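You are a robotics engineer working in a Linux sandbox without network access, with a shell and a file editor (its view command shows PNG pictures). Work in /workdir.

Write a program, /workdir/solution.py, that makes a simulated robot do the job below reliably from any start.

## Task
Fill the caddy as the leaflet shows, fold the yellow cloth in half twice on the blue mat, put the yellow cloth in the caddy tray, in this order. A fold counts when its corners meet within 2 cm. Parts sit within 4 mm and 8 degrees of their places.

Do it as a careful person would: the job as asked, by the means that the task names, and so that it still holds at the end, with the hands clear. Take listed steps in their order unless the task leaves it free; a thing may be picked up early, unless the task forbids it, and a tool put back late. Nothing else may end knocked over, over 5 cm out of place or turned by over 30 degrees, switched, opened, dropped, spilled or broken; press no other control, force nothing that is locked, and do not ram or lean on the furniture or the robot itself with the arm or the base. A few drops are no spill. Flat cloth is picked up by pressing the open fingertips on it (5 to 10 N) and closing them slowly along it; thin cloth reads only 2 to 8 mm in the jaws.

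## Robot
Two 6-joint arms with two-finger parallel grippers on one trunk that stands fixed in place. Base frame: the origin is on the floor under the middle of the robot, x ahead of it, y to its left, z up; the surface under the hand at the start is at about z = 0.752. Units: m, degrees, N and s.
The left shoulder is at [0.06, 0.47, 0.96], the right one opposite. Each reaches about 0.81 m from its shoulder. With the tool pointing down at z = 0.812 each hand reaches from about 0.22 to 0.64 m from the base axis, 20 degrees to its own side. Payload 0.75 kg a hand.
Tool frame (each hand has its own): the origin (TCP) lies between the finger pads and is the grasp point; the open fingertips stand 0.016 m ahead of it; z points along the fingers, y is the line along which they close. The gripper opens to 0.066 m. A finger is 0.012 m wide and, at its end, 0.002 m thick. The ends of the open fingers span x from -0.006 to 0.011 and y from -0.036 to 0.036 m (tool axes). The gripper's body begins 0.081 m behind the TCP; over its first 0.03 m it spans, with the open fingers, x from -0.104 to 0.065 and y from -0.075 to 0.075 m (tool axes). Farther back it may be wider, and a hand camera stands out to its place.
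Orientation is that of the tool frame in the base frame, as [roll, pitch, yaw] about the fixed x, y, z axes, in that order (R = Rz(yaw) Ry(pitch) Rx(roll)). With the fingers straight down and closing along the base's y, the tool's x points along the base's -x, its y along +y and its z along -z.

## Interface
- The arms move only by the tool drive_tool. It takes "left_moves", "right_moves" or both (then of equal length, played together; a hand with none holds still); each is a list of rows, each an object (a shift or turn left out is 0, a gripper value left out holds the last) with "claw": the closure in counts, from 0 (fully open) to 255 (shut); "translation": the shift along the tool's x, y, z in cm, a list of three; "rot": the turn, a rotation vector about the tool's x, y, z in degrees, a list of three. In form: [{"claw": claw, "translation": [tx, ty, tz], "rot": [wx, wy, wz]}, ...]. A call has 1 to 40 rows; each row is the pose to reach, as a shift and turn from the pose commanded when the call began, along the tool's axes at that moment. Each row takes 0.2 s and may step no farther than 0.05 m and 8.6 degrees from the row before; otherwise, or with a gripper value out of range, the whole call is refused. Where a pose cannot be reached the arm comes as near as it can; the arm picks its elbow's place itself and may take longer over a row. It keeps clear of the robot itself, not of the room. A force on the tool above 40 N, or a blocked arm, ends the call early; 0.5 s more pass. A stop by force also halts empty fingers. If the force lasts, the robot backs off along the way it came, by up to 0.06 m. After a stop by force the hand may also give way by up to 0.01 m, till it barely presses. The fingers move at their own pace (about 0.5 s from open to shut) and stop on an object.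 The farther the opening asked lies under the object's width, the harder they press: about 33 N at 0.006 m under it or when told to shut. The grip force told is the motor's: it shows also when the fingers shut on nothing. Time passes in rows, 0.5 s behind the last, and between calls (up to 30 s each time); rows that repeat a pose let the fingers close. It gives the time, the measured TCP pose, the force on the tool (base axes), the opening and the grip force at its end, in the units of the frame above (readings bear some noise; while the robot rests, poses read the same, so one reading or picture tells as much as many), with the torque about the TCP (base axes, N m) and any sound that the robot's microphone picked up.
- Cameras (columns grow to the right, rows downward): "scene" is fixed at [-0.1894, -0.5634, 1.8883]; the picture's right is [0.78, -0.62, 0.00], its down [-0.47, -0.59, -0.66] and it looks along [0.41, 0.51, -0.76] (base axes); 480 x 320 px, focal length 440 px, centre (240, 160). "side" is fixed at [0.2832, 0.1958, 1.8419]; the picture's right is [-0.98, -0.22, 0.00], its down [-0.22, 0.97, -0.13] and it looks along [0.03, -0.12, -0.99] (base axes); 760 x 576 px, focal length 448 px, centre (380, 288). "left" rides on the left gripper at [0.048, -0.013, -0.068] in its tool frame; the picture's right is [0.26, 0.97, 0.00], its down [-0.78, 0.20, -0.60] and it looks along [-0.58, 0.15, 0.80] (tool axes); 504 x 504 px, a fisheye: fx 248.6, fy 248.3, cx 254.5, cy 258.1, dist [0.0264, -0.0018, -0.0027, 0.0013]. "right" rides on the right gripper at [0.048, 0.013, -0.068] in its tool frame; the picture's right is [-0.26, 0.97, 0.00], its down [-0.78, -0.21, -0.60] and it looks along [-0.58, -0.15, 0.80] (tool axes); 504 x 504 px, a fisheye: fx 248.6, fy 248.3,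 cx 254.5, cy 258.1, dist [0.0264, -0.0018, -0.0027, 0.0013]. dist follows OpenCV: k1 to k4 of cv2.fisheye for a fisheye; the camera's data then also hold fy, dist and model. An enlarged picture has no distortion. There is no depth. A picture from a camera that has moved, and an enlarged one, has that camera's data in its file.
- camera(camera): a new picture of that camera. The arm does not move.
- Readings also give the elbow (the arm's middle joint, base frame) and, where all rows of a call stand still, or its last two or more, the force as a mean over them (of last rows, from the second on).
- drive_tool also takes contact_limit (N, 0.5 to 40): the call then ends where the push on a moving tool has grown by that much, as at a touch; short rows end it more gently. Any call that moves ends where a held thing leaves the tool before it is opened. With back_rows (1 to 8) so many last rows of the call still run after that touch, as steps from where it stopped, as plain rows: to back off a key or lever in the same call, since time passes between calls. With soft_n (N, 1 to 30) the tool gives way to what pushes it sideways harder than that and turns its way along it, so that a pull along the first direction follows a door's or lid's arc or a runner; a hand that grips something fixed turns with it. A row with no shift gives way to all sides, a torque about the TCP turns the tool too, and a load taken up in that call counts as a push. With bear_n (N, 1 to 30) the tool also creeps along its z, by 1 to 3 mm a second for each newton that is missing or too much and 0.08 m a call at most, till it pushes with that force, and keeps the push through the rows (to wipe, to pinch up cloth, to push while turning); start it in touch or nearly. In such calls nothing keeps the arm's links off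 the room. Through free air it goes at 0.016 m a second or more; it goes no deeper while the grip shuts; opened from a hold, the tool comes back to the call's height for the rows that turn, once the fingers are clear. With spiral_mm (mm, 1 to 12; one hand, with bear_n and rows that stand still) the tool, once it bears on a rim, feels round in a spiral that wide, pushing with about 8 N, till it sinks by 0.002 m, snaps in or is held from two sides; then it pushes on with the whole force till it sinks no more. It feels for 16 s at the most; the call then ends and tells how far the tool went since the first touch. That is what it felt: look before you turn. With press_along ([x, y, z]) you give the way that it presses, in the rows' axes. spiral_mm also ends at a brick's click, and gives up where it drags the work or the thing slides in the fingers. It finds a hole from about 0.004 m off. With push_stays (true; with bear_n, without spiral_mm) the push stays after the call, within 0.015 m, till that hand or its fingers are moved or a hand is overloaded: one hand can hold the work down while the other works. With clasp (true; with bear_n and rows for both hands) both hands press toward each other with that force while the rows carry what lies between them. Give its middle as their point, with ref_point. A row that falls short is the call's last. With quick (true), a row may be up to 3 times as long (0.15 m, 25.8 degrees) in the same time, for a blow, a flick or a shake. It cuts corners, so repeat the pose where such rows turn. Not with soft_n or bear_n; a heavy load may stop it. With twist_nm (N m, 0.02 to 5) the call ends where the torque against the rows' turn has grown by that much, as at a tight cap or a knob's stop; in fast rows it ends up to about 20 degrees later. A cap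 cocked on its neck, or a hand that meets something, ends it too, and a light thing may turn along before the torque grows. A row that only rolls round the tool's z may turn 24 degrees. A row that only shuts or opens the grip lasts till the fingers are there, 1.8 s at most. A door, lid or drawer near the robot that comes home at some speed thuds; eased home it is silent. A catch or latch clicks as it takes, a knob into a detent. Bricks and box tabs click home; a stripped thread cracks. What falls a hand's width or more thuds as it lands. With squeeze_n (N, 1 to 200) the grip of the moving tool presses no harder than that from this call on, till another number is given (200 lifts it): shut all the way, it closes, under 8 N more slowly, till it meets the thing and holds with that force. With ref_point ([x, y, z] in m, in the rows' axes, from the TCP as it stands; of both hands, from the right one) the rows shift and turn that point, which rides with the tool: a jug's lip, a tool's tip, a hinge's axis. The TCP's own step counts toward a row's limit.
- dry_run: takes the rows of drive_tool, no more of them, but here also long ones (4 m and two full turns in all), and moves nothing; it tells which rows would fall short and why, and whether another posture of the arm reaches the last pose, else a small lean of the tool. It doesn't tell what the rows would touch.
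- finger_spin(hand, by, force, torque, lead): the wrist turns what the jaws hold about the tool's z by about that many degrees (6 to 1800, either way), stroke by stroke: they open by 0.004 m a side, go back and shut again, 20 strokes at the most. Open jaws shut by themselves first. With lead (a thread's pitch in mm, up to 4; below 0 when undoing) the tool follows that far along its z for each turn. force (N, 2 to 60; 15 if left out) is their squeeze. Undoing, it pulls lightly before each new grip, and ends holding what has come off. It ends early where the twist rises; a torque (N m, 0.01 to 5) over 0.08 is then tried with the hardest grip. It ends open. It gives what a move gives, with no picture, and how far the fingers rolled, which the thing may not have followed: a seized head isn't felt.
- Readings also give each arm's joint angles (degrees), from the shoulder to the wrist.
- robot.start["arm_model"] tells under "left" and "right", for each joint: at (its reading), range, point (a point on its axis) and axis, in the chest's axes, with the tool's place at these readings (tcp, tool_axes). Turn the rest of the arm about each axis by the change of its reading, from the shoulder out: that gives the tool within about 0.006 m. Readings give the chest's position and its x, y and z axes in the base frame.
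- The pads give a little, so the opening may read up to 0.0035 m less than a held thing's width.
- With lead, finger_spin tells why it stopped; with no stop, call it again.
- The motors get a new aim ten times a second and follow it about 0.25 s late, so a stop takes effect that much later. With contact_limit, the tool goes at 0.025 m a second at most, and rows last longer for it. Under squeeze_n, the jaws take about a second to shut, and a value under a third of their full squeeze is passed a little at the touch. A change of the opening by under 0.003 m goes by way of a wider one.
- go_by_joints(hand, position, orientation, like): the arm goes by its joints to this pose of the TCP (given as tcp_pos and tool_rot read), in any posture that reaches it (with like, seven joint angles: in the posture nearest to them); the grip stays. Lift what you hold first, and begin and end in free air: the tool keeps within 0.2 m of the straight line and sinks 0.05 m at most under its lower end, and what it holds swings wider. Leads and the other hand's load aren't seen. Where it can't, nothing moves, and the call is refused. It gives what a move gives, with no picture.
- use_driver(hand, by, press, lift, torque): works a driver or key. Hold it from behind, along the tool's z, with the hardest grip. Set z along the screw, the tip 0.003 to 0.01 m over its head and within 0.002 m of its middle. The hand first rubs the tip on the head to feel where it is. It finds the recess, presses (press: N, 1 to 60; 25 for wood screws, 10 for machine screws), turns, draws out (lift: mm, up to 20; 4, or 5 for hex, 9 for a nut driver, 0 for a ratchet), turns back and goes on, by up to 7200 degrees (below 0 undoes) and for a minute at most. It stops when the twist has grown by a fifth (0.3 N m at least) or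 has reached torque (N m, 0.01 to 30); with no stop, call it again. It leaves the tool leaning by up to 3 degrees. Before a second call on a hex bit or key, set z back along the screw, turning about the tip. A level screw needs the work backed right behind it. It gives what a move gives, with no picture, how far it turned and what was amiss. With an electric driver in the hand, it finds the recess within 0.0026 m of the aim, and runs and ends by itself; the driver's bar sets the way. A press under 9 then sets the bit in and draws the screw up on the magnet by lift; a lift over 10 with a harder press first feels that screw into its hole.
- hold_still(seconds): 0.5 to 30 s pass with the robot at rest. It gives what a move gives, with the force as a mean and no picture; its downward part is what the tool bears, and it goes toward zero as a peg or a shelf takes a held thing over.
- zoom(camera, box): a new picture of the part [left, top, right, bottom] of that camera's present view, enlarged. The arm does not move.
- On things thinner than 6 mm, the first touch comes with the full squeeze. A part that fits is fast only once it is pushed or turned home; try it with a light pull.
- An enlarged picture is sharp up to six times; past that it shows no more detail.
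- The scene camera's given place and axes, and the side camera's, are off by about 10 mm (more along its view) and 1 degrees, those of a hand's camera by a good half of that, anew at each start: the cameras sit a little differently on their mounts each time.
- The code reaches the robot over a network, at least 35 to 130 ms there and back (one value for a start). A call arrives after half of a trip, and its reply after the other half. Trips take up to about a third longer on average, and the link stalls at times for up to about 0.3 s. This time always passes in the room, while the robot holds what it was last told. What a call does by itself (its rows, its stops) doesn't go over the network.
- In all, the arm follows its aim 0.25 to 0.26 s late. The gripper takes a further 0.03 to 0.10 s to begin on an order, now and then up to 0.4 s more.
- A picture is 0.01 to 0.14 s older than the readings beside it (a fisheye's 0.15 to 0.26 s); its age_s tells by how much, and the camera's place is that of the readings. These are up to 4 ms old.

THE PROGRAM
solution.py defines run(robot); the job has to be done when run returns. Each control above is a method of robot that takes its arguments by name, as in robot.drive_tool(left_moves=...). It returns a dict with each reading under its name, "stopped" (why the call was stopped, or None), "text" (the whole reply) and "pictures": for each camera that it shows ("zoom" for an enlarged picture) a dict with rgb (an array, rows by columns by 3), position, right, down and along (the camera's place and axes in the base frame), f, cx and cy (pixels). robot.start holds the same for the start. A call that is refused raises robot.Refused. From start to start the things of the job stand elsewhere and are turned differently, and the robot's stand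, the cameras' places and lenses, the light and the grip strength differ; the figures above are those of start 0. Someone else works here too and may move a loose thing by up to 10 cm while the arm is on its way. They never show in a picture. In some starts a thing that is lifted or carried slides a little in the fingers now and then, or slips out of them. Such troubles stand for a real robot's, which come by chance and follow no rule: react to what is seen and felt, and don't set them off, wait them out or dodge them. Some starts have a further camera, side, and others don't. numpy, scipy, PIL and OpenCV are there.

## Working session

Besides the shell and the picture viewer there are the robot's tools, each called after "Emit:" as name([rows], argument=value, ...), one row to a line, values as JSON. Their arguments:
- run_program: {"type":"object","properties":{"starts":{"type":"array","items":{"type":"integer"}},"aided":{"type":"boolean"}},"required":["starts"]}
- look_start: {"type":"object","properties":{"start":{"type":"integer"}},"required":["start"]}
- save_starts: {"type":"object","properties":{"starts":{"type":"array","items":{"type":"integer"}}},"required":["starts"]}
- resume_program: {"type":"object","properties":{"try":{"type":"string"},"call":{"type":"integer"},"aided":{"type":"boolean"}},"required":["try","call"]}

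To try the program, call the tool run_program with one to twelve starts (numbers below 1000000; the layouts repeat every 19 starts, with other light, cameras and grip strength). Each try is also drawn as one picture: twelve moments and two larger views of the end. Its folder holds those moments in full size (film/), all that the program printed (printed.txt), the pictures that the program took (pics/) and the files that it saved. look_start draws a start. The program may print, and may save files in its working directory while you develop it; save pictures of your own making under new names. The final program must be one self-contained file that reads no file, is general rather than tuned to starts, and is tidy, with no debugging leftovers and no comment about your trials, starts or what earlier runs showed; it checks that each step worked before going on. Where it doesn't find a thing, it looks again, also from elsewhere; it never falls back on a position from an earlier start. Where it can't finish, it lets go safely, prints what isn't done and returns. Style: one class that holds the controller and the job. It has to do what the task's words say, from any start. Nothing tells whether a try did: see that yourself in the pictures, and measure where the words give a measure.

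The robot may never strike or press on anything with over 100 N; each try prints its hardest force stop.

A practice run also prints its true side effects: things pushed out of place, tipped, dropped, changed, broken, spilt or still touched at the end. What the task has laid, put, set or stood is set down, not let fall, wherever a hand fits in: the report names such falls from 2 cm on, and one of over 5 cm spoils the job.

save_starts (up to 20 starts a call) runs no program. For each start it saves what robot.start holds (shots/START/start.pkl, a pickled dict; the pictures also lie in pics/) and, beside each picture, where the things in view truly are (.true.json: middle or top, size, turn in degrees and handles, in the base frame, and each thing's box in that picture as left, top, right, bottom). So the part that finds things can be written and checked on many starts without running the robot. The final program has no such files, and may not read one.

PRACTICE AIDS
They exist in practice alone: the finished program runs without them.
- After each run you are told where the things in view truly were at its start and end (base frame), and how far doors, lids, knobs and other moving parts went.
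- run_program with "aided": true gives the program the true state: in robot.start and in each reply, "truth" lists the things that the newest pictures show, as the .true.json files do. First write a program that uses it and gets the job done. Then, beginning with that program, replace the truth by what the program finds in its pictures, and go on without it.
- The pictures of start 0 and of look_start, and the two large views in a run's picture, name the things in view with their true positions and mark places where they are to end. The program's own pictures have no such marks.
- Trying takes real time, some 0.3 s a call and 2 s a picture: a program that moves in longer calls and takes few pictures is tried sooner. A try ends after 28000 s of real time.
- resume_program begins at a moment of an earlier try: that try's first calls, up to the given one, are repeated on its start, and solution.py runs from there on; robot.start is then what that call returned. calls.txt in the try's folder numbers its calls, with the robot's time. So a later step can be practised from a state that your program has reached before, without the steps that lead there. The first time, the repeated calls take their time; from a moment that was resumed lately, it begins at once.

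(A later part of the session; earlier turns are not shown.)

```bash
cd /workdir && cat src/a_head.py src/b_geo.py src/c_shapes.py
```

```text
"""Fill the cleaning caddy, fold the yellow cloth twice on the mat and put it in the tray.

All positions are in the mat's frame: the origin lies under the middle of the mat, x points away
from the robot, y to its left and z is the height above the floor. The hand cameras see the mat's
edges, and from them each arm learns how its true pose differs from its readings.
"""
from types import SimpleNamespace

import cv2
import numpy as np
from scipy import ndimage
from scipy.optimize import least_squares
from scipy.spatial.transform import Rotation

HANDS = ("left", "right")
SIDE = {"left": 1, "right": -1}
JOINTS = [0, 1, 3, 4, 5, 6]
UP = np.array([0.0, 0.0, 1.0])

TABLE_TOP, MAT_TOP, MAT_HALF, MAT_ROUND = 0.750, 0.752, 0.184, 0.0155
CLOTH_SIDE, SEEN_SIDE, CORNER_SPAN, LEAST_SPAN, FOLD_Y = 0.29, 0.284, 0.272, 0.227, 0.015
FULL_GAP, TIP_AHEAD, TIP_CORNER = 0.066, 0.016, 0.0058
WRIST_BEHIND, WRIST_REACH, ARM_LENGTH, ELBOW_OFFSET = 0.2, 0.575, 0.606, 0.197

# The middle of a hand camera's free view, in the tool's axes.
SIGHT = np.array([-0.2, 0.0, 1.0])

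# Stiffness of each joint in N m per radian, and half the band in which it sticks.
STIFFNESS = np.array([43, 265, 227, 10.4, 37, 10.4])
FRICTION = np.radians([0.22, 0.62, 0.38, 0.10, 0.08, 0.22])

# Prior of an arm's pose error: joint zeros, base shift and tilt, tool shift and tilt, outward shift.
ERROR_MEAN = np.r_[np.zeros(8), -0.002, np.zeros(4), -0.002, 0, 0, -0.0023]
ERROR_SPREAD = np.r_[np.radians([3, 0.3, 0.7, 2.2, 1.3, 2.2]), 0.025, 0.025, 0.003, np.radians([0.3, 0.3]),
                     0.002, 0.002, 0.0012, np.radians([0.4, 0.4]), 0.0008]


def rot(vector):
    return cv2.Rodrigues(np.asarray(vector, float))[0]


def turn_of(matrix):
    return Rotation.from_matrix(matrix).as_rotvec()


def unit(vector):
    return vector / (np.linalg.norm(vector, axis=-1, keepdims=True) + 1e-12)


def heading(vector):
    return np.degrees(np.arctan2(vector[1], vector[0]))


def along(degrees):
    return np.array([np.cos(np.radians(degrees)), np.sin(np.radians(degrees))])


def wrap(degrees, period=360):
    return (degrees + period / 2) % period - period / 2


def at(xy, z):
    return np.array([xy[0], xy[1], z])


def frame(yaw=0.0, tilt=0.0, toward=None):
    """Tool axes: fingers down, the camera looking along yaw, then leaned towards a heading."""
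    lean = np.radians(tilt) * at(along((yaw if toward is None else toward) - 90), 0)
    return rot(lean) @ rot(UP * np.radians(yaw)) @ np.diag([-1.0, 1.0, -1.0])


def claw(gap):
    return int(round(255 * np.clip(1 - gap / FULL_GAP, 0, 1)))


def box_distance(xy, half, radius):
    """Signed distance from the outline of a rectangle with rounded corners."""
    q = np.abs(xy) - (np.asarray(half) - radius)
    return np.linalg.norm(np.maximum(q, 0), axis=-1) + np.minimum(q.max(-1), 0) - radius


def lens(picture, angle):
    k = picture["dist"]
    return 1 + k[0] * angle ** 2 + k[1] * angle ** 4 + k[2] * angle ** 6 + k[3] * angle ** 8


def project(picture, points):
    """Pixel indices (column, row) of points."""
    x, y, z = np.moveaxis((np.asarray(points) - picture["eye"]) @ picture["axes"], -1, 0)
    if picture.get("model") == "fisheye":
        radius = np.hypot(x, y) + 1e-12
        angle = np.arctan2(radius, z)
        bounded = np.minimum(angle, 1.4)
        scale = angle * lens(picture, bounded) / radius
    else:
        scale = 1 / np.maximum(z, 1e-3)
    return np.stack([picture["f"] * x * scale + picture["cx"],
                     picture.get("fy", picture["f"]) * y * scale + picture["cy"]], -1) - 0.5


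def rays(picture, pixels):
    """Unit directions through pixel indices."""
    pixels = np.asarray(pixels, float) + 0.5
    x = (pixels[..., 0] - picture["cx"]) / picture["f"]
    y = (pixels[..., 1] - picture["cy"]) / picture.get("fy", picture["f"])
    radius = np.hypot(x, y) + 1e-12
    angle = np.arctan(radius)
    if picture.get("model") == "fisheye":
        for _ in range(5):
            angle = radius / lens(picture, angle)
    sine = np.sin(angle) / radius
    return np.stack([x * sine, y * sine, np.cos(angle)], -1) @ picture["axes"].T


def on_plane(picture, pixels, z):
    """Where the rays through pixels meet a level plane."""
    way = rays(picture, pixels)
    return picture["eye"][:2] + way[..., :2] * (z - picture["eye"][2]) / np.minimum(way[..., 2:], -0.02)


def sample(image, pixels):
    """Bilinear samples of an image, zero outside of it."""
    flat = np.asarray(pixels, np.float32).reshape(-1, 2)
    padded = np.resize(flat, (-(-len(flat) // 1024), 1024, 2))
    values = cv2.remap(image, padded, None, cv2.INTER_LINEAR)
    return values.reshape(-1, *image.shape[2:])[:len(flat)].reshape(*pixels.shape[:-1], *image.shape[2:])


def blobs(mask, least):
    """The connected parts of a mask that have some size, the largest first."""
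    _, labels, stats, _ = cv2.connectedComponentsWithStats(mask.astype(np.uint8))
    return [labels == k for k in 1 + np.argsort(-stats[1:, 4]) if stats[k, 4] >= least]


def opened(mask, size=3):
    return cv2.morphologyEx(mask.astype(np.uint8), cv2.MORPH_OPEN, np.ones((size, size), np.uint8)) > 0


def outline(mask):
    """Boundary pixels of a mask and the outward normals there."""
    found = cv2.findContours(mask.astype(np.uint8), cv2.RETR_LIST, cv2.CHAIN_APPROX_NONE)[0]
    if not found:
        return np.zeros((0, 2)), np.zeros((0, 2))
    pixels = np.concatenate([c[:, 0] for c in found])
    rows, columns = np.gradient(cv2.GaussianBlur(mask.astype(np.float32), (0, 0), 2))
    return pixels.astype(float), -unit(np.stack([columns, rows], -1)[pixels[:, 1], pixels[:, 0]])


def mat_mask(image):
    """The blue mat: the largest blue patch and all others of the same tint."""
    total = image.sum(2) + 10
    parts = blobs(opened(((image[..., 2] - image[..., 0]) / total > 0.15) & (total > 80)), 150)
    tints = [unit(np.median(image[part], 0)) for part in parts]
    return sum((p for p, t in zip(parts, tints) if np.abs(t - tints[0]).max() < 0.045),
               np.zeros(total.shape)) > 0


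def mat_edge(image):
    """Sub-pixel points where the mat borders on the bare table."""
    mask = mat_mask(image)
    if not mask.any():
        return np.zeros((0, 2))
    pixels, normals = outline(mask)
    steps = np.arange(-4, 5.01, 0.5)
    colours = sample(image, pixels[:, None] + steps[:, None] * normals[:, None])
    inner, outer = colours[:, 0], colours[:, -1]
    good = ((outer[:, 0] - outer[:, 2] > 0.02 * outer.sum(1)) & (outer[:, 0] > 1.5 * inner[:, 0])
            & (outer[:, 2] > 0.5 * outer[:, 0])
            & (np.abs(unit(inner) - unit(np.median(image[mask], 0))).max(1) < 0.06))
    blue = (colours[..., 2] - colours[..., 0])[good]
    share = np.clip((blue - blue[:, -1:]) / (blue[:, :1] - blue[:, -1:] + 1e-6), 0, 1)
    return pixels[good] + (steps[0] + (share[:, 1:] + share[:, :-1]).sum(1) / 4)[:, None] * normals[good]


def cloth_mask(image):
    red, green, blue = np.moveaxis(image, -1, 0)
    return opened((blue < 0.58 * green) & (green > 0.68 * red) & (green < 1.1 * red) & (green > 22))


def cloth_outline(picture, z=MAT_TOP + 0.002):
    """Where the cloth's outline in a hand's picture lies, taken to be at one height; the fingers' outline is left out."""
    pixels, normals = outline(sum(blobs(cloth_mask(picture["image"]), 200), np.zeros(picture["rgb"].shape[:2])))
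    rim, beyond = on_plane(picture, pixels, z), on_plane(picture, pixels + 6 * normals, z)
    free = clear_of_fingers(picture, np.c_[beyond, np.full(len(beyond), z)])
    return rim[free & (rim[:, 0] < 0.27) & (np.abs(rim) < 0.6).all(1)]


def on_cloth(picture, xy, z=MAT_TOP + 0.002):
    """Whether a picture shows cloth at each of some points."""
    points = np.concatenate([xy, np.full((*xy.shape[:-1], 1), z)], -1)
    return sample(cloth_mask(picture["image"]).astype(np.float32), project(picture, points)) > 0.5


def disc(radius, step=0.001):
    grid = np.stack(np.meshgrid(*[np.arange(-radius, radius + step / 2, step)] * 2), -1).reshape(-1, 2)
    return grid[np.linalg.norm(grid, axis=1) <= radius]


def tip_near(picture, xy, away, radius=0.07):
    """The cloth's farthest tip in some direction round a place: where it is, the way into the cloth, and its angle."""
    rim = cloth_outline(picture)
    rim = rim[np.linalg.norm(rim - xy, axis=1) < radius]
    if not len(rim):
        raise RuntimeError("the cloth is not where it was")
    tip, around = rim[np.argmax(rim @ away)], disc(0.035)
    covered = on_cloth(picture, tip + around)
    return SimpleNamespace(xy=tip, inward=unit(around[covered].sum(0)), angle=360 * covered.mean())


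def flaw(tips):
    """How far two tips are from being flat corners at the ends of one side; under 1 they look perfect."""
    return max(abs(np.linalg.norm(tips[0].xy - tips[1].xy) - SEEN_SIDE) / 0.016, *(abs(tip.angle - 107) / 28 for tip in tips))


def four_corners(rim):
    """The corners of an outline that is roughly a rectangle: near left, near right, far right and far left."""
    turn = wrap(cv2.minAreaRect(rim.astype(np.float32))[2], 90)
    return np.array([rim[np.argmax(rim @ along(turn + way))] for way in (135, -135, -45, 45)])


def misshape(rim, corners):
    """How far an outline strays from the straight sides between its corners."""
    return np.percentile([abs(cv2.pointPolygonTest(corners.astype(np.float32), (float(x), float(y)), True))
                          for x, y in rim[::3]], 97)


# Colours once the mat has been given its known one: ranges of hue, saturation and brightness.
MAT_COLOUR = np.array([55, 80, 105], np.float32)
BLUE, WHITE, RED, DARK, GREEN, ORANGE, PURPLE, VAGUE = range(1, 9)
COLOURS = {DARK: (-180, 180, 0, 0.36, 0, 72), WHITE: (-180, 180, 0, 0.155, 112, 999),
           BLUE: (-163, -135, 0.56, 1, 50, 999), RED: (-18, 12, 0.42, 1, 40, 999), GREEN: (115, 170, 0.33, 1, 35, 999),
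           ORANGE: (12, 33, 0.56, 1, 70, 999), PURPLE: (-115, -55, 0.2, 1, 40, 999)}


def colour_labels(image):
    hue, saturation, brightness = np.moveaxis(cv2.cvtColor(image, cv2.COLOR_RGB2HSV), -1, 0)
    labels = np.zeros(hue.shape, np.uint8)
    for colour, limits in COLOURS.items():
        labels[np.all([(value >= limits[2 * k]) & (value <= limits[2 * k + 1])
                       for k, value in enumerate((wrap(hue), saturation, brightness))], 0)] = colour
    return labels


def label_at(picture, points):
    pixels = np.rint(project(picture, points)).astype(int)
    rows, columns = picture["labels"].shape
    return picture["labels"][np.clip(pixels[..., 1], 0, rows - 1), np.clip(pixels[..., 0], 0, columns - 1)]


def solid(sides, profile, shift=(0, 0), stretch=(1, 1)):
    """Points on the edges of a turned or square body; its profile is rows of height, radius (mm) and colour.

    Each row of the result is a point, its piece of edge, the normals of its own and of the next face,
    and the colours of these two.
    """
    angles = (np.arange(sides + 1) + 0.5) * 2 * np.pi / sides
    ring = np.c_[np.cos(angles), np.sin(angles)] / np.cos(np.pi / sides) * stretch
    grid = np.array([np.c_[ring * r + shift, np.full(sides + 1, z)] for z, r, _ in profile]) / 1000
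    normals = unit(np.cross(grid[1:, 1:] - grid[:-1, :-1], grid[1:, :-1] - grid[:-1, 1:]))
    rows = []
    for k, j in np.ndindex(normals.shape[:2]):
        corners = [grid[k, j], grid[k, j + 1], grid[k + 1, j + 1], grid[k + 1, j], grid[k, j]]
        others = [(max(k - 1, 0), j), (k, (j + 1) % sides), (min(k + 1, len(normals) - 1), j), (k, j - 1)]
        for a, b, other in zip(corners, corners[1:], others):
            count = int(np.ceil(np.linalg.norm(b - a) / 0.003))
            rows += [np.r_[a + (n + 0.5) / count * (b - a), (b - a) / count, normals[k, j], normals[other],
                           profile[k][2], profile[other[0]][2]] for n in range(count)]
    return np.array(rows)


def make_item(name, sides, grip, socket, key, profile):
    """An item with the height of its grip, the place of its socket along the bar (mm) and its telling colours."""
    profile = [(0, 0, profile[0][2])] + profile + [(profile[-1][0], 0, profile[-1][2])]
    heights, radii, colours = np.array(profile).T / [[1000], [1000], [1]]
    return SimpleNamespace(
        name=name, square=sides == 4, edges=solid(sides, profile), heights=heights, radii=radii,
        faded=0.009, height=heights[-1], radius=radii.max(), width=2 * radii[1], grip=grip / 1000, socket=np.array([0.1, socket / 1000]),
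        keys={c: np.mean(heights[np.nonzero(colours == c)[0][[0, -1]] + [0, colours[-1] != c]]) for c in key})


# The kit in the leaflet's order. The sockets lie in that order along the bar, from its left end.
ITEMS = [
    make_item("mist bottle", 32, 58, 76, (WHITE, BLUE),
              [(0, 16, VAGUE), (14.5, 16, BLUE), (65, 16, VAGUE), (74, 16, VAGUE), (84, 10.5, WHITE), (110.2, 10.5, WHITE), (112, 8.8, WHITE)]),
    make_item("dusting brush", 32, 56, 33, (RED, DARK),
              [(0, 12, RED), (49.5, 12, VAGUE), (61, 11, DARK), (83, 15.5, DARK), (89, 12, DARK), (93, 6.7, DARK)]),
    make_item("swab box", 4, 62, -8, (GREEN,), [(0, 13, GREEN), (80, 13, GREEN)]),
    make_item("lens pen", 32, 66, -45, (ORANGE,), [(0, 10, DARK), (58, 10, ORANGE), (90, 9.8, ORANGE), (92, 8, ORANGE)]),
    make_item("dropper bottle", 32, 54, -80, (PURPLE, WHITE),
              [(0, 11.5, PURPLE), (56, 11.5, PURPLE), (62.5, 7.9, WHITE), (72.7, 7.9, WHITE), (86, 4, WHITE)]),
]

BAR_TOP, BAR_FRONT, SOCKET_FLOOR = 0.784, 0.072, 0.754
TRAY_MIDDLE, CADDY_HALF = np.array([-0.028, 0]), np.array([0.128, 0.1])
CADDY = SimpleNamespace(heights=[0], radii=[0], faded=0, edges=np.concatenate(
    [solid(4, [(2, 1, WHITE), (34, 1, WHITE), (34, 0, WHITE)], (100, 0), (28, 100)),
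     solid(4, [(2, 100, WHITE), (17, 100, WHITE), (17, 95, WHITE)], (-28, 0))]
    + [solid(4 if item.square else 32, [(34, half + 1, WHITE), (34, half, WHITE), (33, half, WHITE)], 1000 * item.socket)
       for item in ITEMS for half in [1000 * item.radii[1] + 1.5]]))


def finger_distance(points, gap):
    """Rough distance from the fingers of points given in the tool's axes."""
    x, y, back = points[..., 0], np.abs(points[..., 1]) - gap / 2, TIP_AHEAD - points[..., 2]
    return np.max([-back, -0.004 - 0.17 * back - x, x - TIP_CORNER - 0.35 * back, -y, y - 0.003 - 0.32 * back], 0)


def hand_distance(points, pose, gap):
    """Least distance of some points from the fingers and the gripper's body."""
    local = (points - pose[0]) @ pose[1]
    body = np.max([local[:, 2] + 0.081, -0.104 - local[:, 0], local[:, 0] - 0.09, np.abs(local[:, 1]) - 0.075], 0)
    return np.minimum(finger_distance(local, gap), body).min(initial=1)


def hands_apart(first, second):
    """The room between two hands at given poses, each taken as a cluster of balls."""
    balls = np.array([[0, 0, -40], [0, -45, -110], [0, 45, -110], [-75, 0, -120], [-35, 0, -120], [40, 0, -90],
                      [0, 0, -150], [0, 0, -200]]) / 1000
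    one, other = (position + balls @ axes.T for position, axes in (first, second))
    return np.linalg.norm(one[:, None] - other, axis=-1).min() - 0.066


def clear_of_fingers(picture, points):
    """Which points the fingers do not hide from their hand's camera."""
    position, axes = picture["tool"]
    reach = np.minimum(np.arange(0.02, 0.13, 0.003), np.linalg.norm(points - picture["eye"], axis=1)[:, None] - 0.004)
    passed = (picture["eye"] + reach[..., None] * unit(points - picture["eye"])[:, None] - position) @ axes
    return finger_distance(passed, picture["gap"]).min(1) > 0.0005


def in_view(picture, points):
    """Which points a hand camera's picture covers and the fingers leave free."""
    pixels, size = project(picture, points), np.array(picture["rgb"].shape[1::-1])
    return (((pixels > 4) & (pixels < size - 5)).all(1) & (unit(points - picture["eye"]) @ picture["axes"][:, 2] > 0.5)
            & clear_of_fingers(picture, points))


def covers(picture, shape, pose, points):
    """Which points a turned shape hides."""
    passed = points[:, None] + np.arange(0.002, 0.12, 0.002)[:, None] * unit(picture["eye"] - points)[:, None]
    x, y, z = np.moveaxis((passed - pose[0]) @ pose[1], -1, 0)
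    return (np.hypot(x, y) < np.interp(z, shape.heights, shape.radii, 0, 0) - 4e-4).any(1)


def contour(picture, shape, pose, floor=0.0):
    """The visible outlines of a shape's colours: points, outward directions, colours and shares of the whole."""
    origin, axes = pose
    edges = shape.edges
    view = unit((picture["eye"] - origin) @ axes - edges[:, :3])
    keep = ((edges[:, 6:9] * view).sum(1) > 0) & (((edges[:, 9:12] * view).sum(1) <= 0) | (edges[:, 12] != edges[:, 13]))
    edges, view = edges[keep], view[keep]
    points, outward = origin + edges[:, :3] @ axes.T, np.cross(edges[:, 3:6], view) @ axes.T
    colours = np.where(edges[:, 2] < shape.faded, VAGUE, edges[:, 12])
    keep = ~covers(picture, shape, pose, points) & (points[:, 2] > floor)
    shares = np.linalg.norm(outward, axis=1) * (colours != VAGUE) * keep
    keep &= in_view(picture, points)
    for other, place in picture.get("known", ()):
        keep &= other is shape or ~covers(picture, other, place, points)
    return points[keep], unit(outward[keep]), colours[keep], shares[keep] / (shares.sum() + 1e-9)


def match(picture, shape, pose, shifts=np.zeros((1, 3)), floor=0.0, width=0.0025, least=0.45):
    """The shift at which a shape's colours end best at its outlines, as a score up to 1 and a pose."""
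    points, outward, colours, shares = contour(picture, shape, pose, floor)
    inside, outside = (label_at(picture, points + step * outward + shifts[:, None]) == colours for step in (-width, width))
    scores = (inside & ~outside) @ shares / max(shares.sum(), least)
    return scores.max(), (pose[0] + shifts[scores >= 0.97 * scores.max()].mean(0), pose[1])


def edge_offsets(picture, points, outward, reach):
    """How far outside of some outline points the strongest edge lies, its strength, and a pixel's size there."""
    pixel = np.median(np.linalg.norm(points - picture["eye"], axis=1)) / picture["f"]
    steps = np.linspace(-1, 1, 25) * max(reach, 2 * pixel)
    near, far = (sample(picture["image"], project(picture, points[:, None] + (steps + s)[:, None] * outward[:, None]))
                 for s in (-pixel, pixel))
    slope = np.linalg.norm(np.sqrt(far) - np.sqrt(near), axis=-1)
    peak = (slope / (slope.max(1, keepdims=True) + 1e-6)) ** 8
    return peak @ steps / (peak.sum(1) + 1e-6), np.minimum(slope.max(1), 1), pixel


def refine(picture, shape, pose, shifts, turns, pivot, floor=0.0):
    """Fit a shape to a picture's edges. Shifts and turns about the pivot are its freedoms, as long as their spreads."""
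    shifts, turns = np.reshape(shifts, (-1, 3)), np.reshape(turns, (-1, 3))
    origin, axes = pose
    x = np.zeros(len(shifts) + len(turns))
    for reach in (0.003, 0.002, 0.0015, 0.001, 0.001):
        points, outward, colours, _ = contour(picture, shape, pose, floor)
        if len(points) < 10:
            break
        off, strength, pixel = edge_offsets(picture, points, outward, reach)
        right = label_at(picture, points + (off - max(0.001, 2 * pixel))[:, None] * outward) == colours
        weight = (np.where(right | (colours == VAGUE), 1, 0.3) * strength
                  / (1 + (3 * off / max(reach, 2 * pixel)) ** 2) / (0.0006 + 0.5 * pixel) ** 2)
        jacobian = np.c_[outward @ shifts.T, np.cross(points - pivot, outward) @ turns.T]
        x += np.linalg.solve(jacobian.T * weight @ jacobian + np.eye(len(x)), jacobian.T * weight @ off - x)
        turn = rot(x[len(shifts):] @ turns)
        pose = pivot + turn @ (origin - pivot) + x[:len(shifts)] @ shifts, turn @ axes
    return pose


def sharpness(picture, shape, pose):
    """How well edges in the picture run along a shape's outlines, from 0 to 1."""
    points, outward, _, _ = contour(picture, shape, pose)
    if len(points) < 10:
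        return 0.0
    off, strength, _ = edge_offsets(picture, points, outward, 0.0012)
    return np.sum(np.minimum(2 * strength, 1) * np.exp(-(off / 0.0004) ** 2)) / max(len(points), 60)


def fit_held(picture, item, grasp):
    """An item's pose in the fingers, which is taken to be the known one unless another fits clearly better."""
    pivot, tool = picture["tool"]
    foot, axes = compose(picture["tool"], grasp)
    across = np.outer(np.arange(-0.009, 0.0091, 0.0015), tool[:, 0])
    guesses = [((foot, axes), 0.015, 0.06)]
    for tilt in range(-24, 25, 6):
        turn = rot(tool[:, 1] * np.radians(tilt))
        for slide in np.arange(-0.008 if tilt == 0 else 0, 0.04, 0.004 if tilt == 0 else 0.012):
            shifts = (across[:, None] + np.outer(np.arange(-1, 2) * (0.0013 if tilt == 0 else 0.004), UP)).reshape(-1, 3)
            guess = pivot + turn @ (foot - pivot) - slide * UP, turn @ axes
            score, guess = match(picture, item, guess, shifts, width=0.002)
            if score > 0.25:
                guesses.append((guess, 0.05, -0.06 * (tilt != 0)))
    fits = []
    for guess, play, bonus in guesses:
        pose = refine(picture, item, guess, tool.T * [[0.002], [0.0005], [0.003]],
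                      tool.T * [[0.005], [play], [0.01 * item.square]], pivot)
        fits.append((sharpness(picture, item, pose) + 0.3 * match(picture, item, pose, width=0.0015)[0] + bonus, pose))
    score, pose = max(fits, key=lambda one: one[0])
    return score, compose(inverse(picture["tool"]), pose)


def ground(xy, caddy=None):
    """The height of what a thing rests on at a place."""
    if caddy is not None:
        local = (xy[:2] - caddy[0][:2]) @ caddy[1][:2, :2]
        if (np.abs(local) < CADDY_HALF).all():
            return BAR_TOP if local[0] > BAR_FRONT else SOCKET_FLOOR
    return MAT_TOP if np.abs(xy[:2]).max() < MAT_HALF else TABLE_TOP


def standing(xy, yaw, z):
    return at(xy, z), rot(UP * np.radians(yaw))


def lying(item, xy, yaw, z, height):
    """An item on its side, its x axis upward and its top towards a heading, with some height of it over a place."""
    axes = rot(UP * np.radians(yaw + 180)) @ rot([0, -np.pi / 2, 0])
    return at(xy, z + item.width / 2) - height * axes[:, 2], axes


def is_upright(pose):
    return pose[1][2, 2] > 0.9


def level_shifts(radius, step):
    return np.pad(disc(radius, step), ((0, 0), (0, 1)))


def fit_resting(picture, item, guesses, radius=0.012):
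    """The best of some poses of an item on the table, fitted to a picture, with its score."""
    shifts = level_shifts(radius, radius / 6)
    score, pose = max((match(picture, item, guess, shifts) for guess in guesses), key=lambda found: found[0])
    if score > 0.25:
        pose = refine(picture, item, pose, 0.005 * np.eye(3)[:2], UP * 0.2 * (item.square or not is_upright(pose)),
                      pose[0] + pose[1][:, 2] * item.height / 2)
        score = match(picture, item, pose)[0]
    return score, pose


def find_item(picture, item, caddy):
    """Search a picture for an item, standing or lying; gives its score and pose."""
    upright, fallen = [], []
    for colour, height in item.keys.items():
        for blob in blobs(opened(picture["labels"] == colour, 2), 12)[:8]:
            pixel = np.mean(np.nonzero(blob), 1)[::-1]
            xy = on_plane(picture, pixel, TABLE_TOP + height)
            area = blob.sum() * (np.linalg.norm(at(xy, TABLE_TOP + height) - picture["eye"]) / picture["f"]) ** 2
            if not 4e-5 < area < 0.006 or np.abs(xy).max() > 0.62:
                continue
            for z in (TABLE_TOP, BAR_TOP):
                xy = on_plane(picture, pixel, z + height)
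                if z == TABLE_TOP or ground(xy, caddy) == z:
                    upright.append([standing(xy, yaw, max(z, min(ground(xy, caddy), SOCKET_FLOOR)))
                                    for yaw in range(0, 90, 15 if item.square else 90)])
            xy = on_plane(picture, pixel, TABLE_TOP + item.radius)
            fallen.append([lying(item, xy, yaw, min(ground(xy, caddy), SOCKET_FLOOR), height) for yaw in range(0, 360, 12)])
    found = [fit_resting(picture, item, guesses, 0.018) for guesses in upright]
    if not any(score > 0.8 for score, _ in found):
        found += [fit_resting(picture, item, guesses) for guesses in fallen]
    return max(found, key=lambda one: one[0], default=(0.0, None))


def fit_caddy(picture, guesses, radius, least=0.45):
    shifts = level_shifts(radius, radius / 6)
    pose = max((match(picture, CADDY, guess, shifts, width=0.003) for guess in guesses), key=lambda found: found[0])[1]
    pose = refine(picture, CADDY, pose, 0.005 * np.eye(3)[:2], UP * 0.03, pose[0] + 0.1 * pose[1][:, 0])
    return match(picture, CADDY, pose, least=least)[0], pose


def find_caddy(picture):
    """Search a picture for the caddy; gives its score and pose."""
    guesses = []
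    white = cv2.morphologyEx((picture["labels"] == WHITE).astype(np.uint8), cv2.MORPH_CLOSE, np.ones((5, 5)))
    for blob in blobs(opened(white, 5), 2000):
        middle, size, angle = cv2.minAreaRect(on_plane(picture, outline(blob)[0], TABLE_TOP + 0.02).astype(np.float32))
        if 0.15 < min(size) and max(size) < 0.34:
            guesses += [standing(middle, angle + turn + nudge, TABLE_TOP) for turn in range(0, 360, 90) for nudge in (-3, 0, 3)]
    return fit_caddy(picture, guesses, 0.021) if guesses else (0.0, None)


def turned(pose, degrees):
    return pose[0], rot(UP * np.radians(degrees)) @ pose[1]


def compose(first, second):
    return first[0] + first[1] @ second[0], first[1] @ second[1]


def inverse(pose):
    return -pose[0] @ pose[1], pose[1].T


def raised(pose, height):
    return pose[0] + height * UP, pose[1]
```

```bash
cd /workdir && cat src/d_arm.py src/e_setup.py
```

```text
class CaddyJob:
    """The controller of the two arms and the job that it does with them."""

    def __init__(self, robot):
        self.robot = robot
        self.now = robot.start
        self.to_mat = (np.eye(3), np.zeros(3))
        self.arm = {hand: self.new_arm(hand) for hand in HANDS}
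        self.seen, self.placed, self.caddy, self.grasp = {}, [], None, None
        self.heap, self.cloth_at = np.zeros((0, 3)), np.array([0.05, 0.3])
        self.take(robot.start)

    # Arm model

    def new_arm(self, hand):
        model, chest = self.now["arm_model"][hand], np.array(self.now["chest position"])
        position, axes = self.reading(hand)
        camera = self.now["pictures"][hand]
        eye = axes.T @ (camera["position"] - position)
        angles = np.radians(model["at"])[JOINTS]
        return SimpleNamespace(
            zero=angles, axes=unit(np.array(model["axis"])[JOINTS]),
            points=np.array(model["point"])[JOINTS] + chest, tcp=np.array(model["tcp"]) + chest,
            frame=Rotation.from_matrix(np.transpose(model["tool_axes"])).as_matrix(),
            limits=np.radians(model["range"])[JOINTS], q=angles, slack=np.zeros(6),
            error=ERROR_MEAN.copy(), doubt=np.diag(ERROR_SPREAD ** 2),
            view=camera, gain=np.float32(1), eye_read=eye, eye=eye, eye_axes=axes.T @ self.camera_axes(camera))

    @staticmethod
    def camera_axes(picture):
        return Rotation.from_matrix(np.stack([picture[k] for k in ("right", "down", "along")], 1)).as_matrix()

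    def reading(self, hand):
        axes = Rotation.from_euler("xyz", self.now[hand + "_tool_rot"], degrees=True).as_matrix()
        return np.array(self.now[hand + "_tcp_pos"]), axes

    def forward(self, hand, q):
        """Tool position, axes and Jacobian in the base frame, as the motors would read them."""
        arm = self.arm[hand]
        turn, shift = np.eye(3), np.zeros(3)
        axes, points = np.zeros((6, 3)), np.zeros((6, 3))
        for k in range(6):
            axes[k], points[k] = turn @ arm.axes[k], turn @ arm.points[k] + shift
            step = rot(axes[k] * (q[k] - arm.zero[k]))
            turn, shift = step @ turn, step @ (shift - points[k]) + points[k]
        position = turn @ arm.tcp + shift
        return position, turn @ arm.frame, np.r_[np.cross(axes, position - points).T, axes.T]

    def expected(self, hand, q):
        """Pose without errors in the mat's frame, its Jacobian, and how the error terms move it."""
        position, axes, jacobian = self.forward(hand, q)
        turn, shift = self.to_mat
        lever, axes, none = turn @ (position - self.arm[hand].points[1]), turn @ axes, np.zeros((3, 3))
        jacobian = np.r_[turn @ jacobian[:3], turn @ jacobian[3:]]
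        terms = np.c_[jacobian, np.r_[np.eye(3), none], np.r_[np.cross(np.eye(3), lever).T, np.eye(3)][:, :2],
                      np.r_[axes, none], np.r_[none, axes][:, :2],
                      np.r_[unit((lever - WRIST_BEHIND * axes[:, 2])[:2]), np.zeros(4)]]
        return turn @ position + shift, axes, jacobian, terms

    def true_pose(self, hand, q):
        position, axes, jacobian, terms = self.expected(hand, q)
        twist = terms @ self.arm[hand].error
        return position + twist[:3], rot(twist[3:]) @ axes, jacobian

    def pose(self, hand):
        """Best knowledge of where the tool truly is."""
        return self.true_pose(hand, self.arm[hand].q)[:2]

    @staticmethod
    def solve(model, position, axes, q):
        """Joint angles at which a model takes a pose, and by how much it misses."""
        for _ in range(25):
            here, held, jacobian = model(q)
            miss = np.r_[position - here, turn_of(axes @ held.T)]
            if np.abs(miss).max() < 3e-5:
                break
            q = q + np.clip(np.linalg.solve(jacobian.T @ jacobian + 1e-5 * np.eye(6), jacobian.T @ miss), -0.4, 0.4)
        return q, np.abs(miss).max()

    def shoulder(self, hand):
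        return self.to_mat[0] @ self.arm[hand].points[1] + self.to_mat[1] + self.arm[hand].error[6:9]

    def outward(self, hand, point):
        """Heading from the shoulder to a point."""
        return heading(point[:2] - self.shoulder(hand)[:2])

    def reach(self, hand, point):
        """Level distance from the shoulder to a point."""
        return np.linalg.norm(point[:2] - self.shoulder(hand)[:2])

    def lean(self, hand, point, toward=None, most=60):
        """The least tilt towards a heading with which the tool reaches a point, or None."""
        toward = self.outward(hand, point) if toward is None else toward
        for tilt in range(0, most + 1):
            if np.linalg.norm(point - WRIST_BEHIND * frame(toward, tilt)[:, 2] - self.shoulder(hand)) < WRIST_REACH:
                return tilt
        return None

    def note(self, hand, position, axes, guess):
        """Follow a new reading of the tool's pose."""
        self.arm[hand].q = self.solve(lambda q: self.forward(hand, q), position, axes, guess)[0]

    def take(self, reply):
        self.now = reply
        for hand in HANDS:
            self.note(hand, *self.reading(hand), np.radians(reply[hand + "_joint angles"])[JOINTS])

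    def gap(self, hand):
        return self.now[hand + "_finger_gap"]

    # Motion

    def aim(self, hand, q, slack):
        """The pose to command so that the joints come to rest at q against sag and friction."""
        position, axes, _ = self.forward(hand, q)
        stretch = np.linalg.norm((position - 0.12 * axes[:, 2] - self.arm[hand].points[1])[:2]) - 0.45
        sag = np.radians([0, -1.1 - 3.5 * stretch, -0.3, 0, -0.2, 0])
        return self.forward(hand, q + sag + slack)[:2]

    def joint_path(self, hand, poses, q=None):
        """Joint angles for each of a row of true poses."""
        arm = self.arm[hand]
        path = [arm.q if q is None else q]
        for position, axes in poses:
            q, miss = self.solve(lambda angles: self.true_pose(hand, angles), position, axes, path[-1])
            if miss > 0.002 or (q < arm.limits[:, 0] + 0.02).any() or (q > arm.limits[:, 1] - 0.02).any():
                raise RuntimeError(f"the {hand} hand cannot reach {np.round(position, 3)}")
            path.append(q)
        return path[1:]

    def spaced(self, paths, pace):
        """Poses along straight lines through the hands' way points, one per row, eased at the ends."""
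        points = {hand: [self.pose(hand)] + list(path) for hand, path in paths.items()}
        costs = np.max([[max(np.linalg.norm(b[0] - a[0]) / pace,
                             np.degrees(np.linalg.norm(turn_of(b[1] @ a[1].T))) / min(6.5, 220 * pace), 1e-6)
                         for a, b in zip(path, path[1:])] for path in points.values()], 0)
        weights = np.ones(int(costs.sum()) + 2)
        weights[[0, -1]] = 0.5
        marks = np.interp(np.cumsum(weights) / weights.sum() * costs.sum(), np.r_[0, np.cumsum(costs)],
                          np.arange(len(costs) + 1))
        result = {hand: [] for hand in paths}
        for hand, path in points.items():
            for mark in marks:
                k = min(int(mark), len(costs) - 1)
                (a, first), (b, second), share = path[k], path[k + 1], mark - k
                result[hand].append((a + share * (b - a), rot(share * turn_of(second @ first.T)) @ first))
        return result

    def drive(self, paths, gaps=None, pushes=None, **options):
        """One call through rows of joint angles, openings and downward pushes; tells if it ran to its end."""
        plans, moves = {}, {}
        for hand, path in paths.items():
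            arm = self.arm[hand]
            origin, axes = self.aim(hand, arm.q, arm.slack)
            slack, rows = np.clip(arm.slack, -FRICTION, FRICTION), []
            for k, (before, q) in enumerate(zip([arm.q] + path, path)):
                slack = np.clip(slack + 8 * (q - before), -FRICTION, FRICTION)
                load = 0 if pushes is None else -pushes[k] * self.forward(hand, q)[2][2] / STIFFNESS
                position, turned = self.aim(hand, q, slack + load)
                rows.append({"translation": (100 * axes.T @ (position - origin)).tolist(),
                             "rot": np.degrees(turn_of(axes.T @ turned)).tolist()})
                if gaps is not None:
                    rows[-1]["claw"] = claw(gaps[k])
            plans[hand], moves[hand + "_moves"] = (arm.q, path[-1], slack + load), rows
        self.take(self.robot.drive_tool(**moves, **options))
        short = self.now["stopped"] or any(np.linalg.norm(self.true_pose(hand, path[-1])[0] - self.pose(hand)[0]) > 0.03
                                           for hand, path in paths.items())
        for hand, (before, goal, slack) in plans.items():
            arm = self.arm[hand]
            sliding = np.abs(arm.q - before) > np.radians(0.15)
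            if short:
                arm.slack = np.clip(slack, -FRICTION, FRICTION)
            elif pushes is not None:
                arm.slack = goal + slack - arm.q
            else:
                arm.slack = np.where(sliding, slack, np.clip(goal + slack - arm.q, -FRICTION, FRICTION))
        return not short

    def play(self, paths, rest=0, gap=None, **options):
        """Drive through joint paths of any length, then rest for some rows."""
        paths = {hand: path + path[-1:] * rest for hand, path in paths.items()}
        return all(self.drive({hand: path[first:first + 40] for hand, path in paths.items()},
                              None if gap is None else [gap] * 40, **options)
                   for first in range(0, len(next(iter(paths.values()))), 40))

    def follow(self, paths, pace=0.035, **options):
        """Move one or both hands straight through way points; pace is the length of a row."""
        return self.play({hand: self.joint_path(hand, poses) for hand, poses in self.spaced(paths, pace).items()},
                         **options)

    def posture(self, hand, position, axes):
        """Joint angles for a pose with the forearm unrolled, the wrist bent up or down as needed."""
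        wrist = position - WRIST_BEHIND * axes[:, 2] - self.shoulder(hand)
        span = min(np.linalg.norm(wrist), 0.6)
        rise, bend = np.arcsin(wrist[2] / np.linalg.norm(wrist)), np.arccos(span / ARM_LENGTH)
        pitch = np.arctan2(axes[2, 2], axes[:2, 2] @ unit(wrist[:2]))
        guess = np.array([np.radians(heading(wrist)) * self.arm[hand].axes[0, 2],
                          np.pi / 2 - ELBOW_OFFSET - rise - bend, 2 * bend + ELBOW_OFFSET, 0, rise - bend - pitch, 0])
        return self.joint_path(hand, [(position, axes)], guess)[0]

    def move(self, hand, position, axes=None, **options):
        return self.follow({hand: [(position, self.pose(hand)[1] if axes is None else axes)]}, **options)

    def settle(self, goals, within=0.001, tries=3):
        """Correct what friction has left between the hands and their goals."""
        for _ in range(tries):
            off = {hand: [goal] for hand, goal in goals.items()
                   if np.linalg.norm(self.pose(hand)[0] - goal[0]) > within
                   or np.linalg.norm(turn_of(self.pose(hand)[1] @ goal[1].T)) > 10 * within}
            if not off:
                return
            self.follow(off, pace=0.01, rest=1)

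    def jaws(self, hands, gap, rows=1, **options):
        """Take the fingers to an opening over so many rows, with the arms still."""
        moves = {hand + "_moves": [{"claw": claw(g)} for g in np.linspace(self.gap(hand), gap, rows + 1)[1:]]
                 for hand in hands}
        self.take(self.robot.drive_tool(**moves, **options))

    # Seeing

    def snap(self, camera, box=None):
        if box is None:
            picture = dict(self.robot.camera(camera=camera)["pictures"][camera])
        else:
            picture = dict(self.robot.zoom(camera=camera, box=[int(round(b)) for b in box])["pictures"]["zoom"])
        picture.update(image=cv2.GaussianBlur(picture["rgb"].astype(np.float32), (0, 0), 0.8), camera=camera,
                       eye=np.array(picture["position"]), axes=self.camera_axes(picture))
        if camera in HANDS:
            arm = self.arm[camera]
            axes = picture["axes"] @ arm.eye_axes.T
            self.note(camera, picture["eye"] - axes @ arm.eye_read, axes, arm.q)
            picture["image"] *= arm.gain
            picture.update(gap=self.gap(camera), labels=colour_labels(picture["image"]))
            self.place_eye(picture, *self.pose(camera))
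        return picture

    def place_eye(self, picture, position, axes):
        arm = self.arm[picture["camera"]]
        picture.update(eye=position + axes @ arm.eye, axes=axes @ arm.eye_axes, tool=(position, axes))

    def look(self, hand, box=None):
        """A picture from a hand whose pose has been corrected by the mat's edges in it."""
        picture = self.snap(hand, box)
        self.learn_pose(picture)
        return picture

    def learn_pose(self, picture):
        """Kalman update of an arm's pose error from the mat's edges."""
        hand, edge = picture["camera"], mat_edge(picture["image"])
        arm = self.arm[hand]
        picture["edge_fit"] = 0.0
        if len(edge) < 60:
            return
        edge = edge[::len(edge) // 250 + 1]
        position, axes, _, terms = self.expected(hand, arm.q)
        prior = terms @ arm.error
        spread = terms @ arm.doubt @ terms.T + np.diag([3e-4] * 3 + [1e-3] * 3) ** 2
        root = np.linalg.cholesky(spread)
        seen = rays(picture, edge) @ picture["axes"]

        def misfit(x):
            twist = prior + root @ x
            self.place_eye(picture, position + twist[:3], rot(twist[3:]) @ axes)
            way = seen @ picture["axes"].T
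            steep = np.maximum(-way[:, 2], 0.05)
            reach = (picture["eye"][2] - MAT_TOP) / steep
            off = box_distance(picture["eye"][:2] + way[:, :2] * reach[:, None], MAT_HALF, MAT_ROUND)
            return off / reach * np.sqrt(steep) * 250

        x, weight = np.zeros(6), np.sqrt(12 / len(edge)) / 0.15
        for scale in (30, 8, 2, 0.6):
            def residuals(y):
                off = misfit(y)
                return np.r_[weight * np.sign(off) * scale * np.sqrt(np.log1p((off / scale) ** 2)), y]
            fit = least_squares(residuals, x, method="lm", max_nfev=120)
            x = fit.x
        picture["edge_fit"] = np.mean(np.abs(misfit(x)) < 0.8)
        picture["surprise"] = np.linalg.norm(x)
        if picture["edge_fit"] < 0.6 or picture["surprise"] > 9:
            picture["edge_fit"] = 0.0
            misfit(np.zeros(6))
            return
        gain = arm.doubt @ terms.T @ np.linalg.inv(spread)
        left_over = root @ np.linalg.inv(fit.jac.T @ fit.jac) @ root.T
        arm.error = arm.error + gain @ root @ x
        arm.doubt = arm.doubt - gain @ (spread - left_over) @ gain.T

    def learn_eye(self, hand):
        """Find the hand camera's true place from the two fingertips as seen against the mat."""
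        arm = self.arm[hand]
        picture = self.snap(hand, [105, 100, 405, 400])
        image = picture["image"]
        mat = np.median(image[mat_mask(image)], 0)
        dark = opened((image[..., 2] < 0.66 * mat[2]) & (image[..., 2] - image[..., 0] < 0.45 * (mat[2] - mat[0]))
                      & (image[..., 0] < image[..., 2] + 6))
        rows, columns = np.nonzero(sum(blobs(dark, 4000), np.zeros(dark.shape)))
        way = rays(picture, np.c_[columns, rows]) @ picture["tool"][1]
        slope = way[:, :2] / way[:, 2:]
        ahead = np.array([TIP_CORNER, 0, TIP_AHEAD]) - arm.eye_read
        across = slope[:, 1] - ahead[1] / ahead[2]
        tips = []
        for side in (-1, 1):
            near = slope[(side * across > 0) & (slope[:, 0] < -0.15)]
            if not len(near):
                return False
            tips.append(near[np.argmax(near[:, 0] - side * near[:, 1])])
        depth = (self.gap(hand) + 0.0002) / (tips[1][1] - tips[0][1])
        eye = np.array([TIP_CORNER, 0, TIP_AHEAD]) - depth * np.r_[np.mean(tips, 0), 1]
        if np.linalg.norm(eye - arm.eye_read) > 0.035 or abs(tips[1][0] - tips[0][0]) > 0.04:
            return False
        arm.eye = eye
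        return True

    # Getting ready

    def locate_mat(self, picture):
        """Put the origin at the middle of the mat, roughly, as a picture shows it."""
        mask = mat_mask(picture["image"])
        if mask.sum() < 600:
            return False
        xy = on_plane(picture, outline(mask)[0], MAT_TOP)
        middle, size, angle = cv2.minAreaRect(xy.astype(np.float32))
        if min(size) < 1.4 * MAT_HALF or max(size) > 2.7 * MAT_HALF:
            return False
        turn = rot(-UP * np.radians(wrap(angle, 90)))
        self.to_mat = (turn @ self.to_mat[0], turn @ (self.to_mat[1] - at(middle, 0)))
        return True

    def park_pose(self, hand):
        return at(self.shoulder(hand)[:2] + [0.3, -0.08 * SIDE[hand]], 1.03), frame(-15 * SIDE[hand])

    def park(self, *hands):
        """Take hands up and back to their own sides."""
        self.follow({hand: [self.within_reach(hand, raised(self.pose(hand), max(0.93 - self.pose(hand)[0][2], 0))),
                            self.park_pose(hand)] for hand in hands})

    def get_ready(self):
        """Find the mat and calibrate both hands over it."""
        self.park(*HANDS)
        fixed = [name for name in ("side", "scene") if name in self.robot.start["pictures"]]
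        if not any(self.locate_mat(self.snap(name)) for name in fixed):
            for hand in HANDS:
                self.move(hand, at(self.shoulder(hand)[:2] + [0.33, -0.33 * SIDE[hand]], 1.06), frame(), rest=2)
                found = self.locate_mat(self.snap(hand))
                self.park(hand)
                if found:
                    break
            else:
                raise RuntimeError("the blue mat was not found")
        for hand in ("right", "left"):
            side = SIDE[hand]
            for x, y, z, yaw in ((-0.09, -0.04, 0.93, 0), (-0.06, 0, 0.91, -20), (-0.1, 0.03, 0.92, -40)):
                spot = np.array([x, y if hand == "right" else y + 0.06, z])
                self.move(hand, spot, frame(side * yaw, self.lean(hand, spot), self.outward(hand, spot)), rest=2)
                if self.learn_eye(hand):
                    break
            else:
                raise RuntimeError(f"the {hand} fingertips were not found in the hand's camera")
            image = self.look(hand)["image"]
            self.arm[hand].gain = MAT_COLOUR / np.median(image[mat_mask(image)], 0)
            if hand == "right":
                self.park(hand)
```

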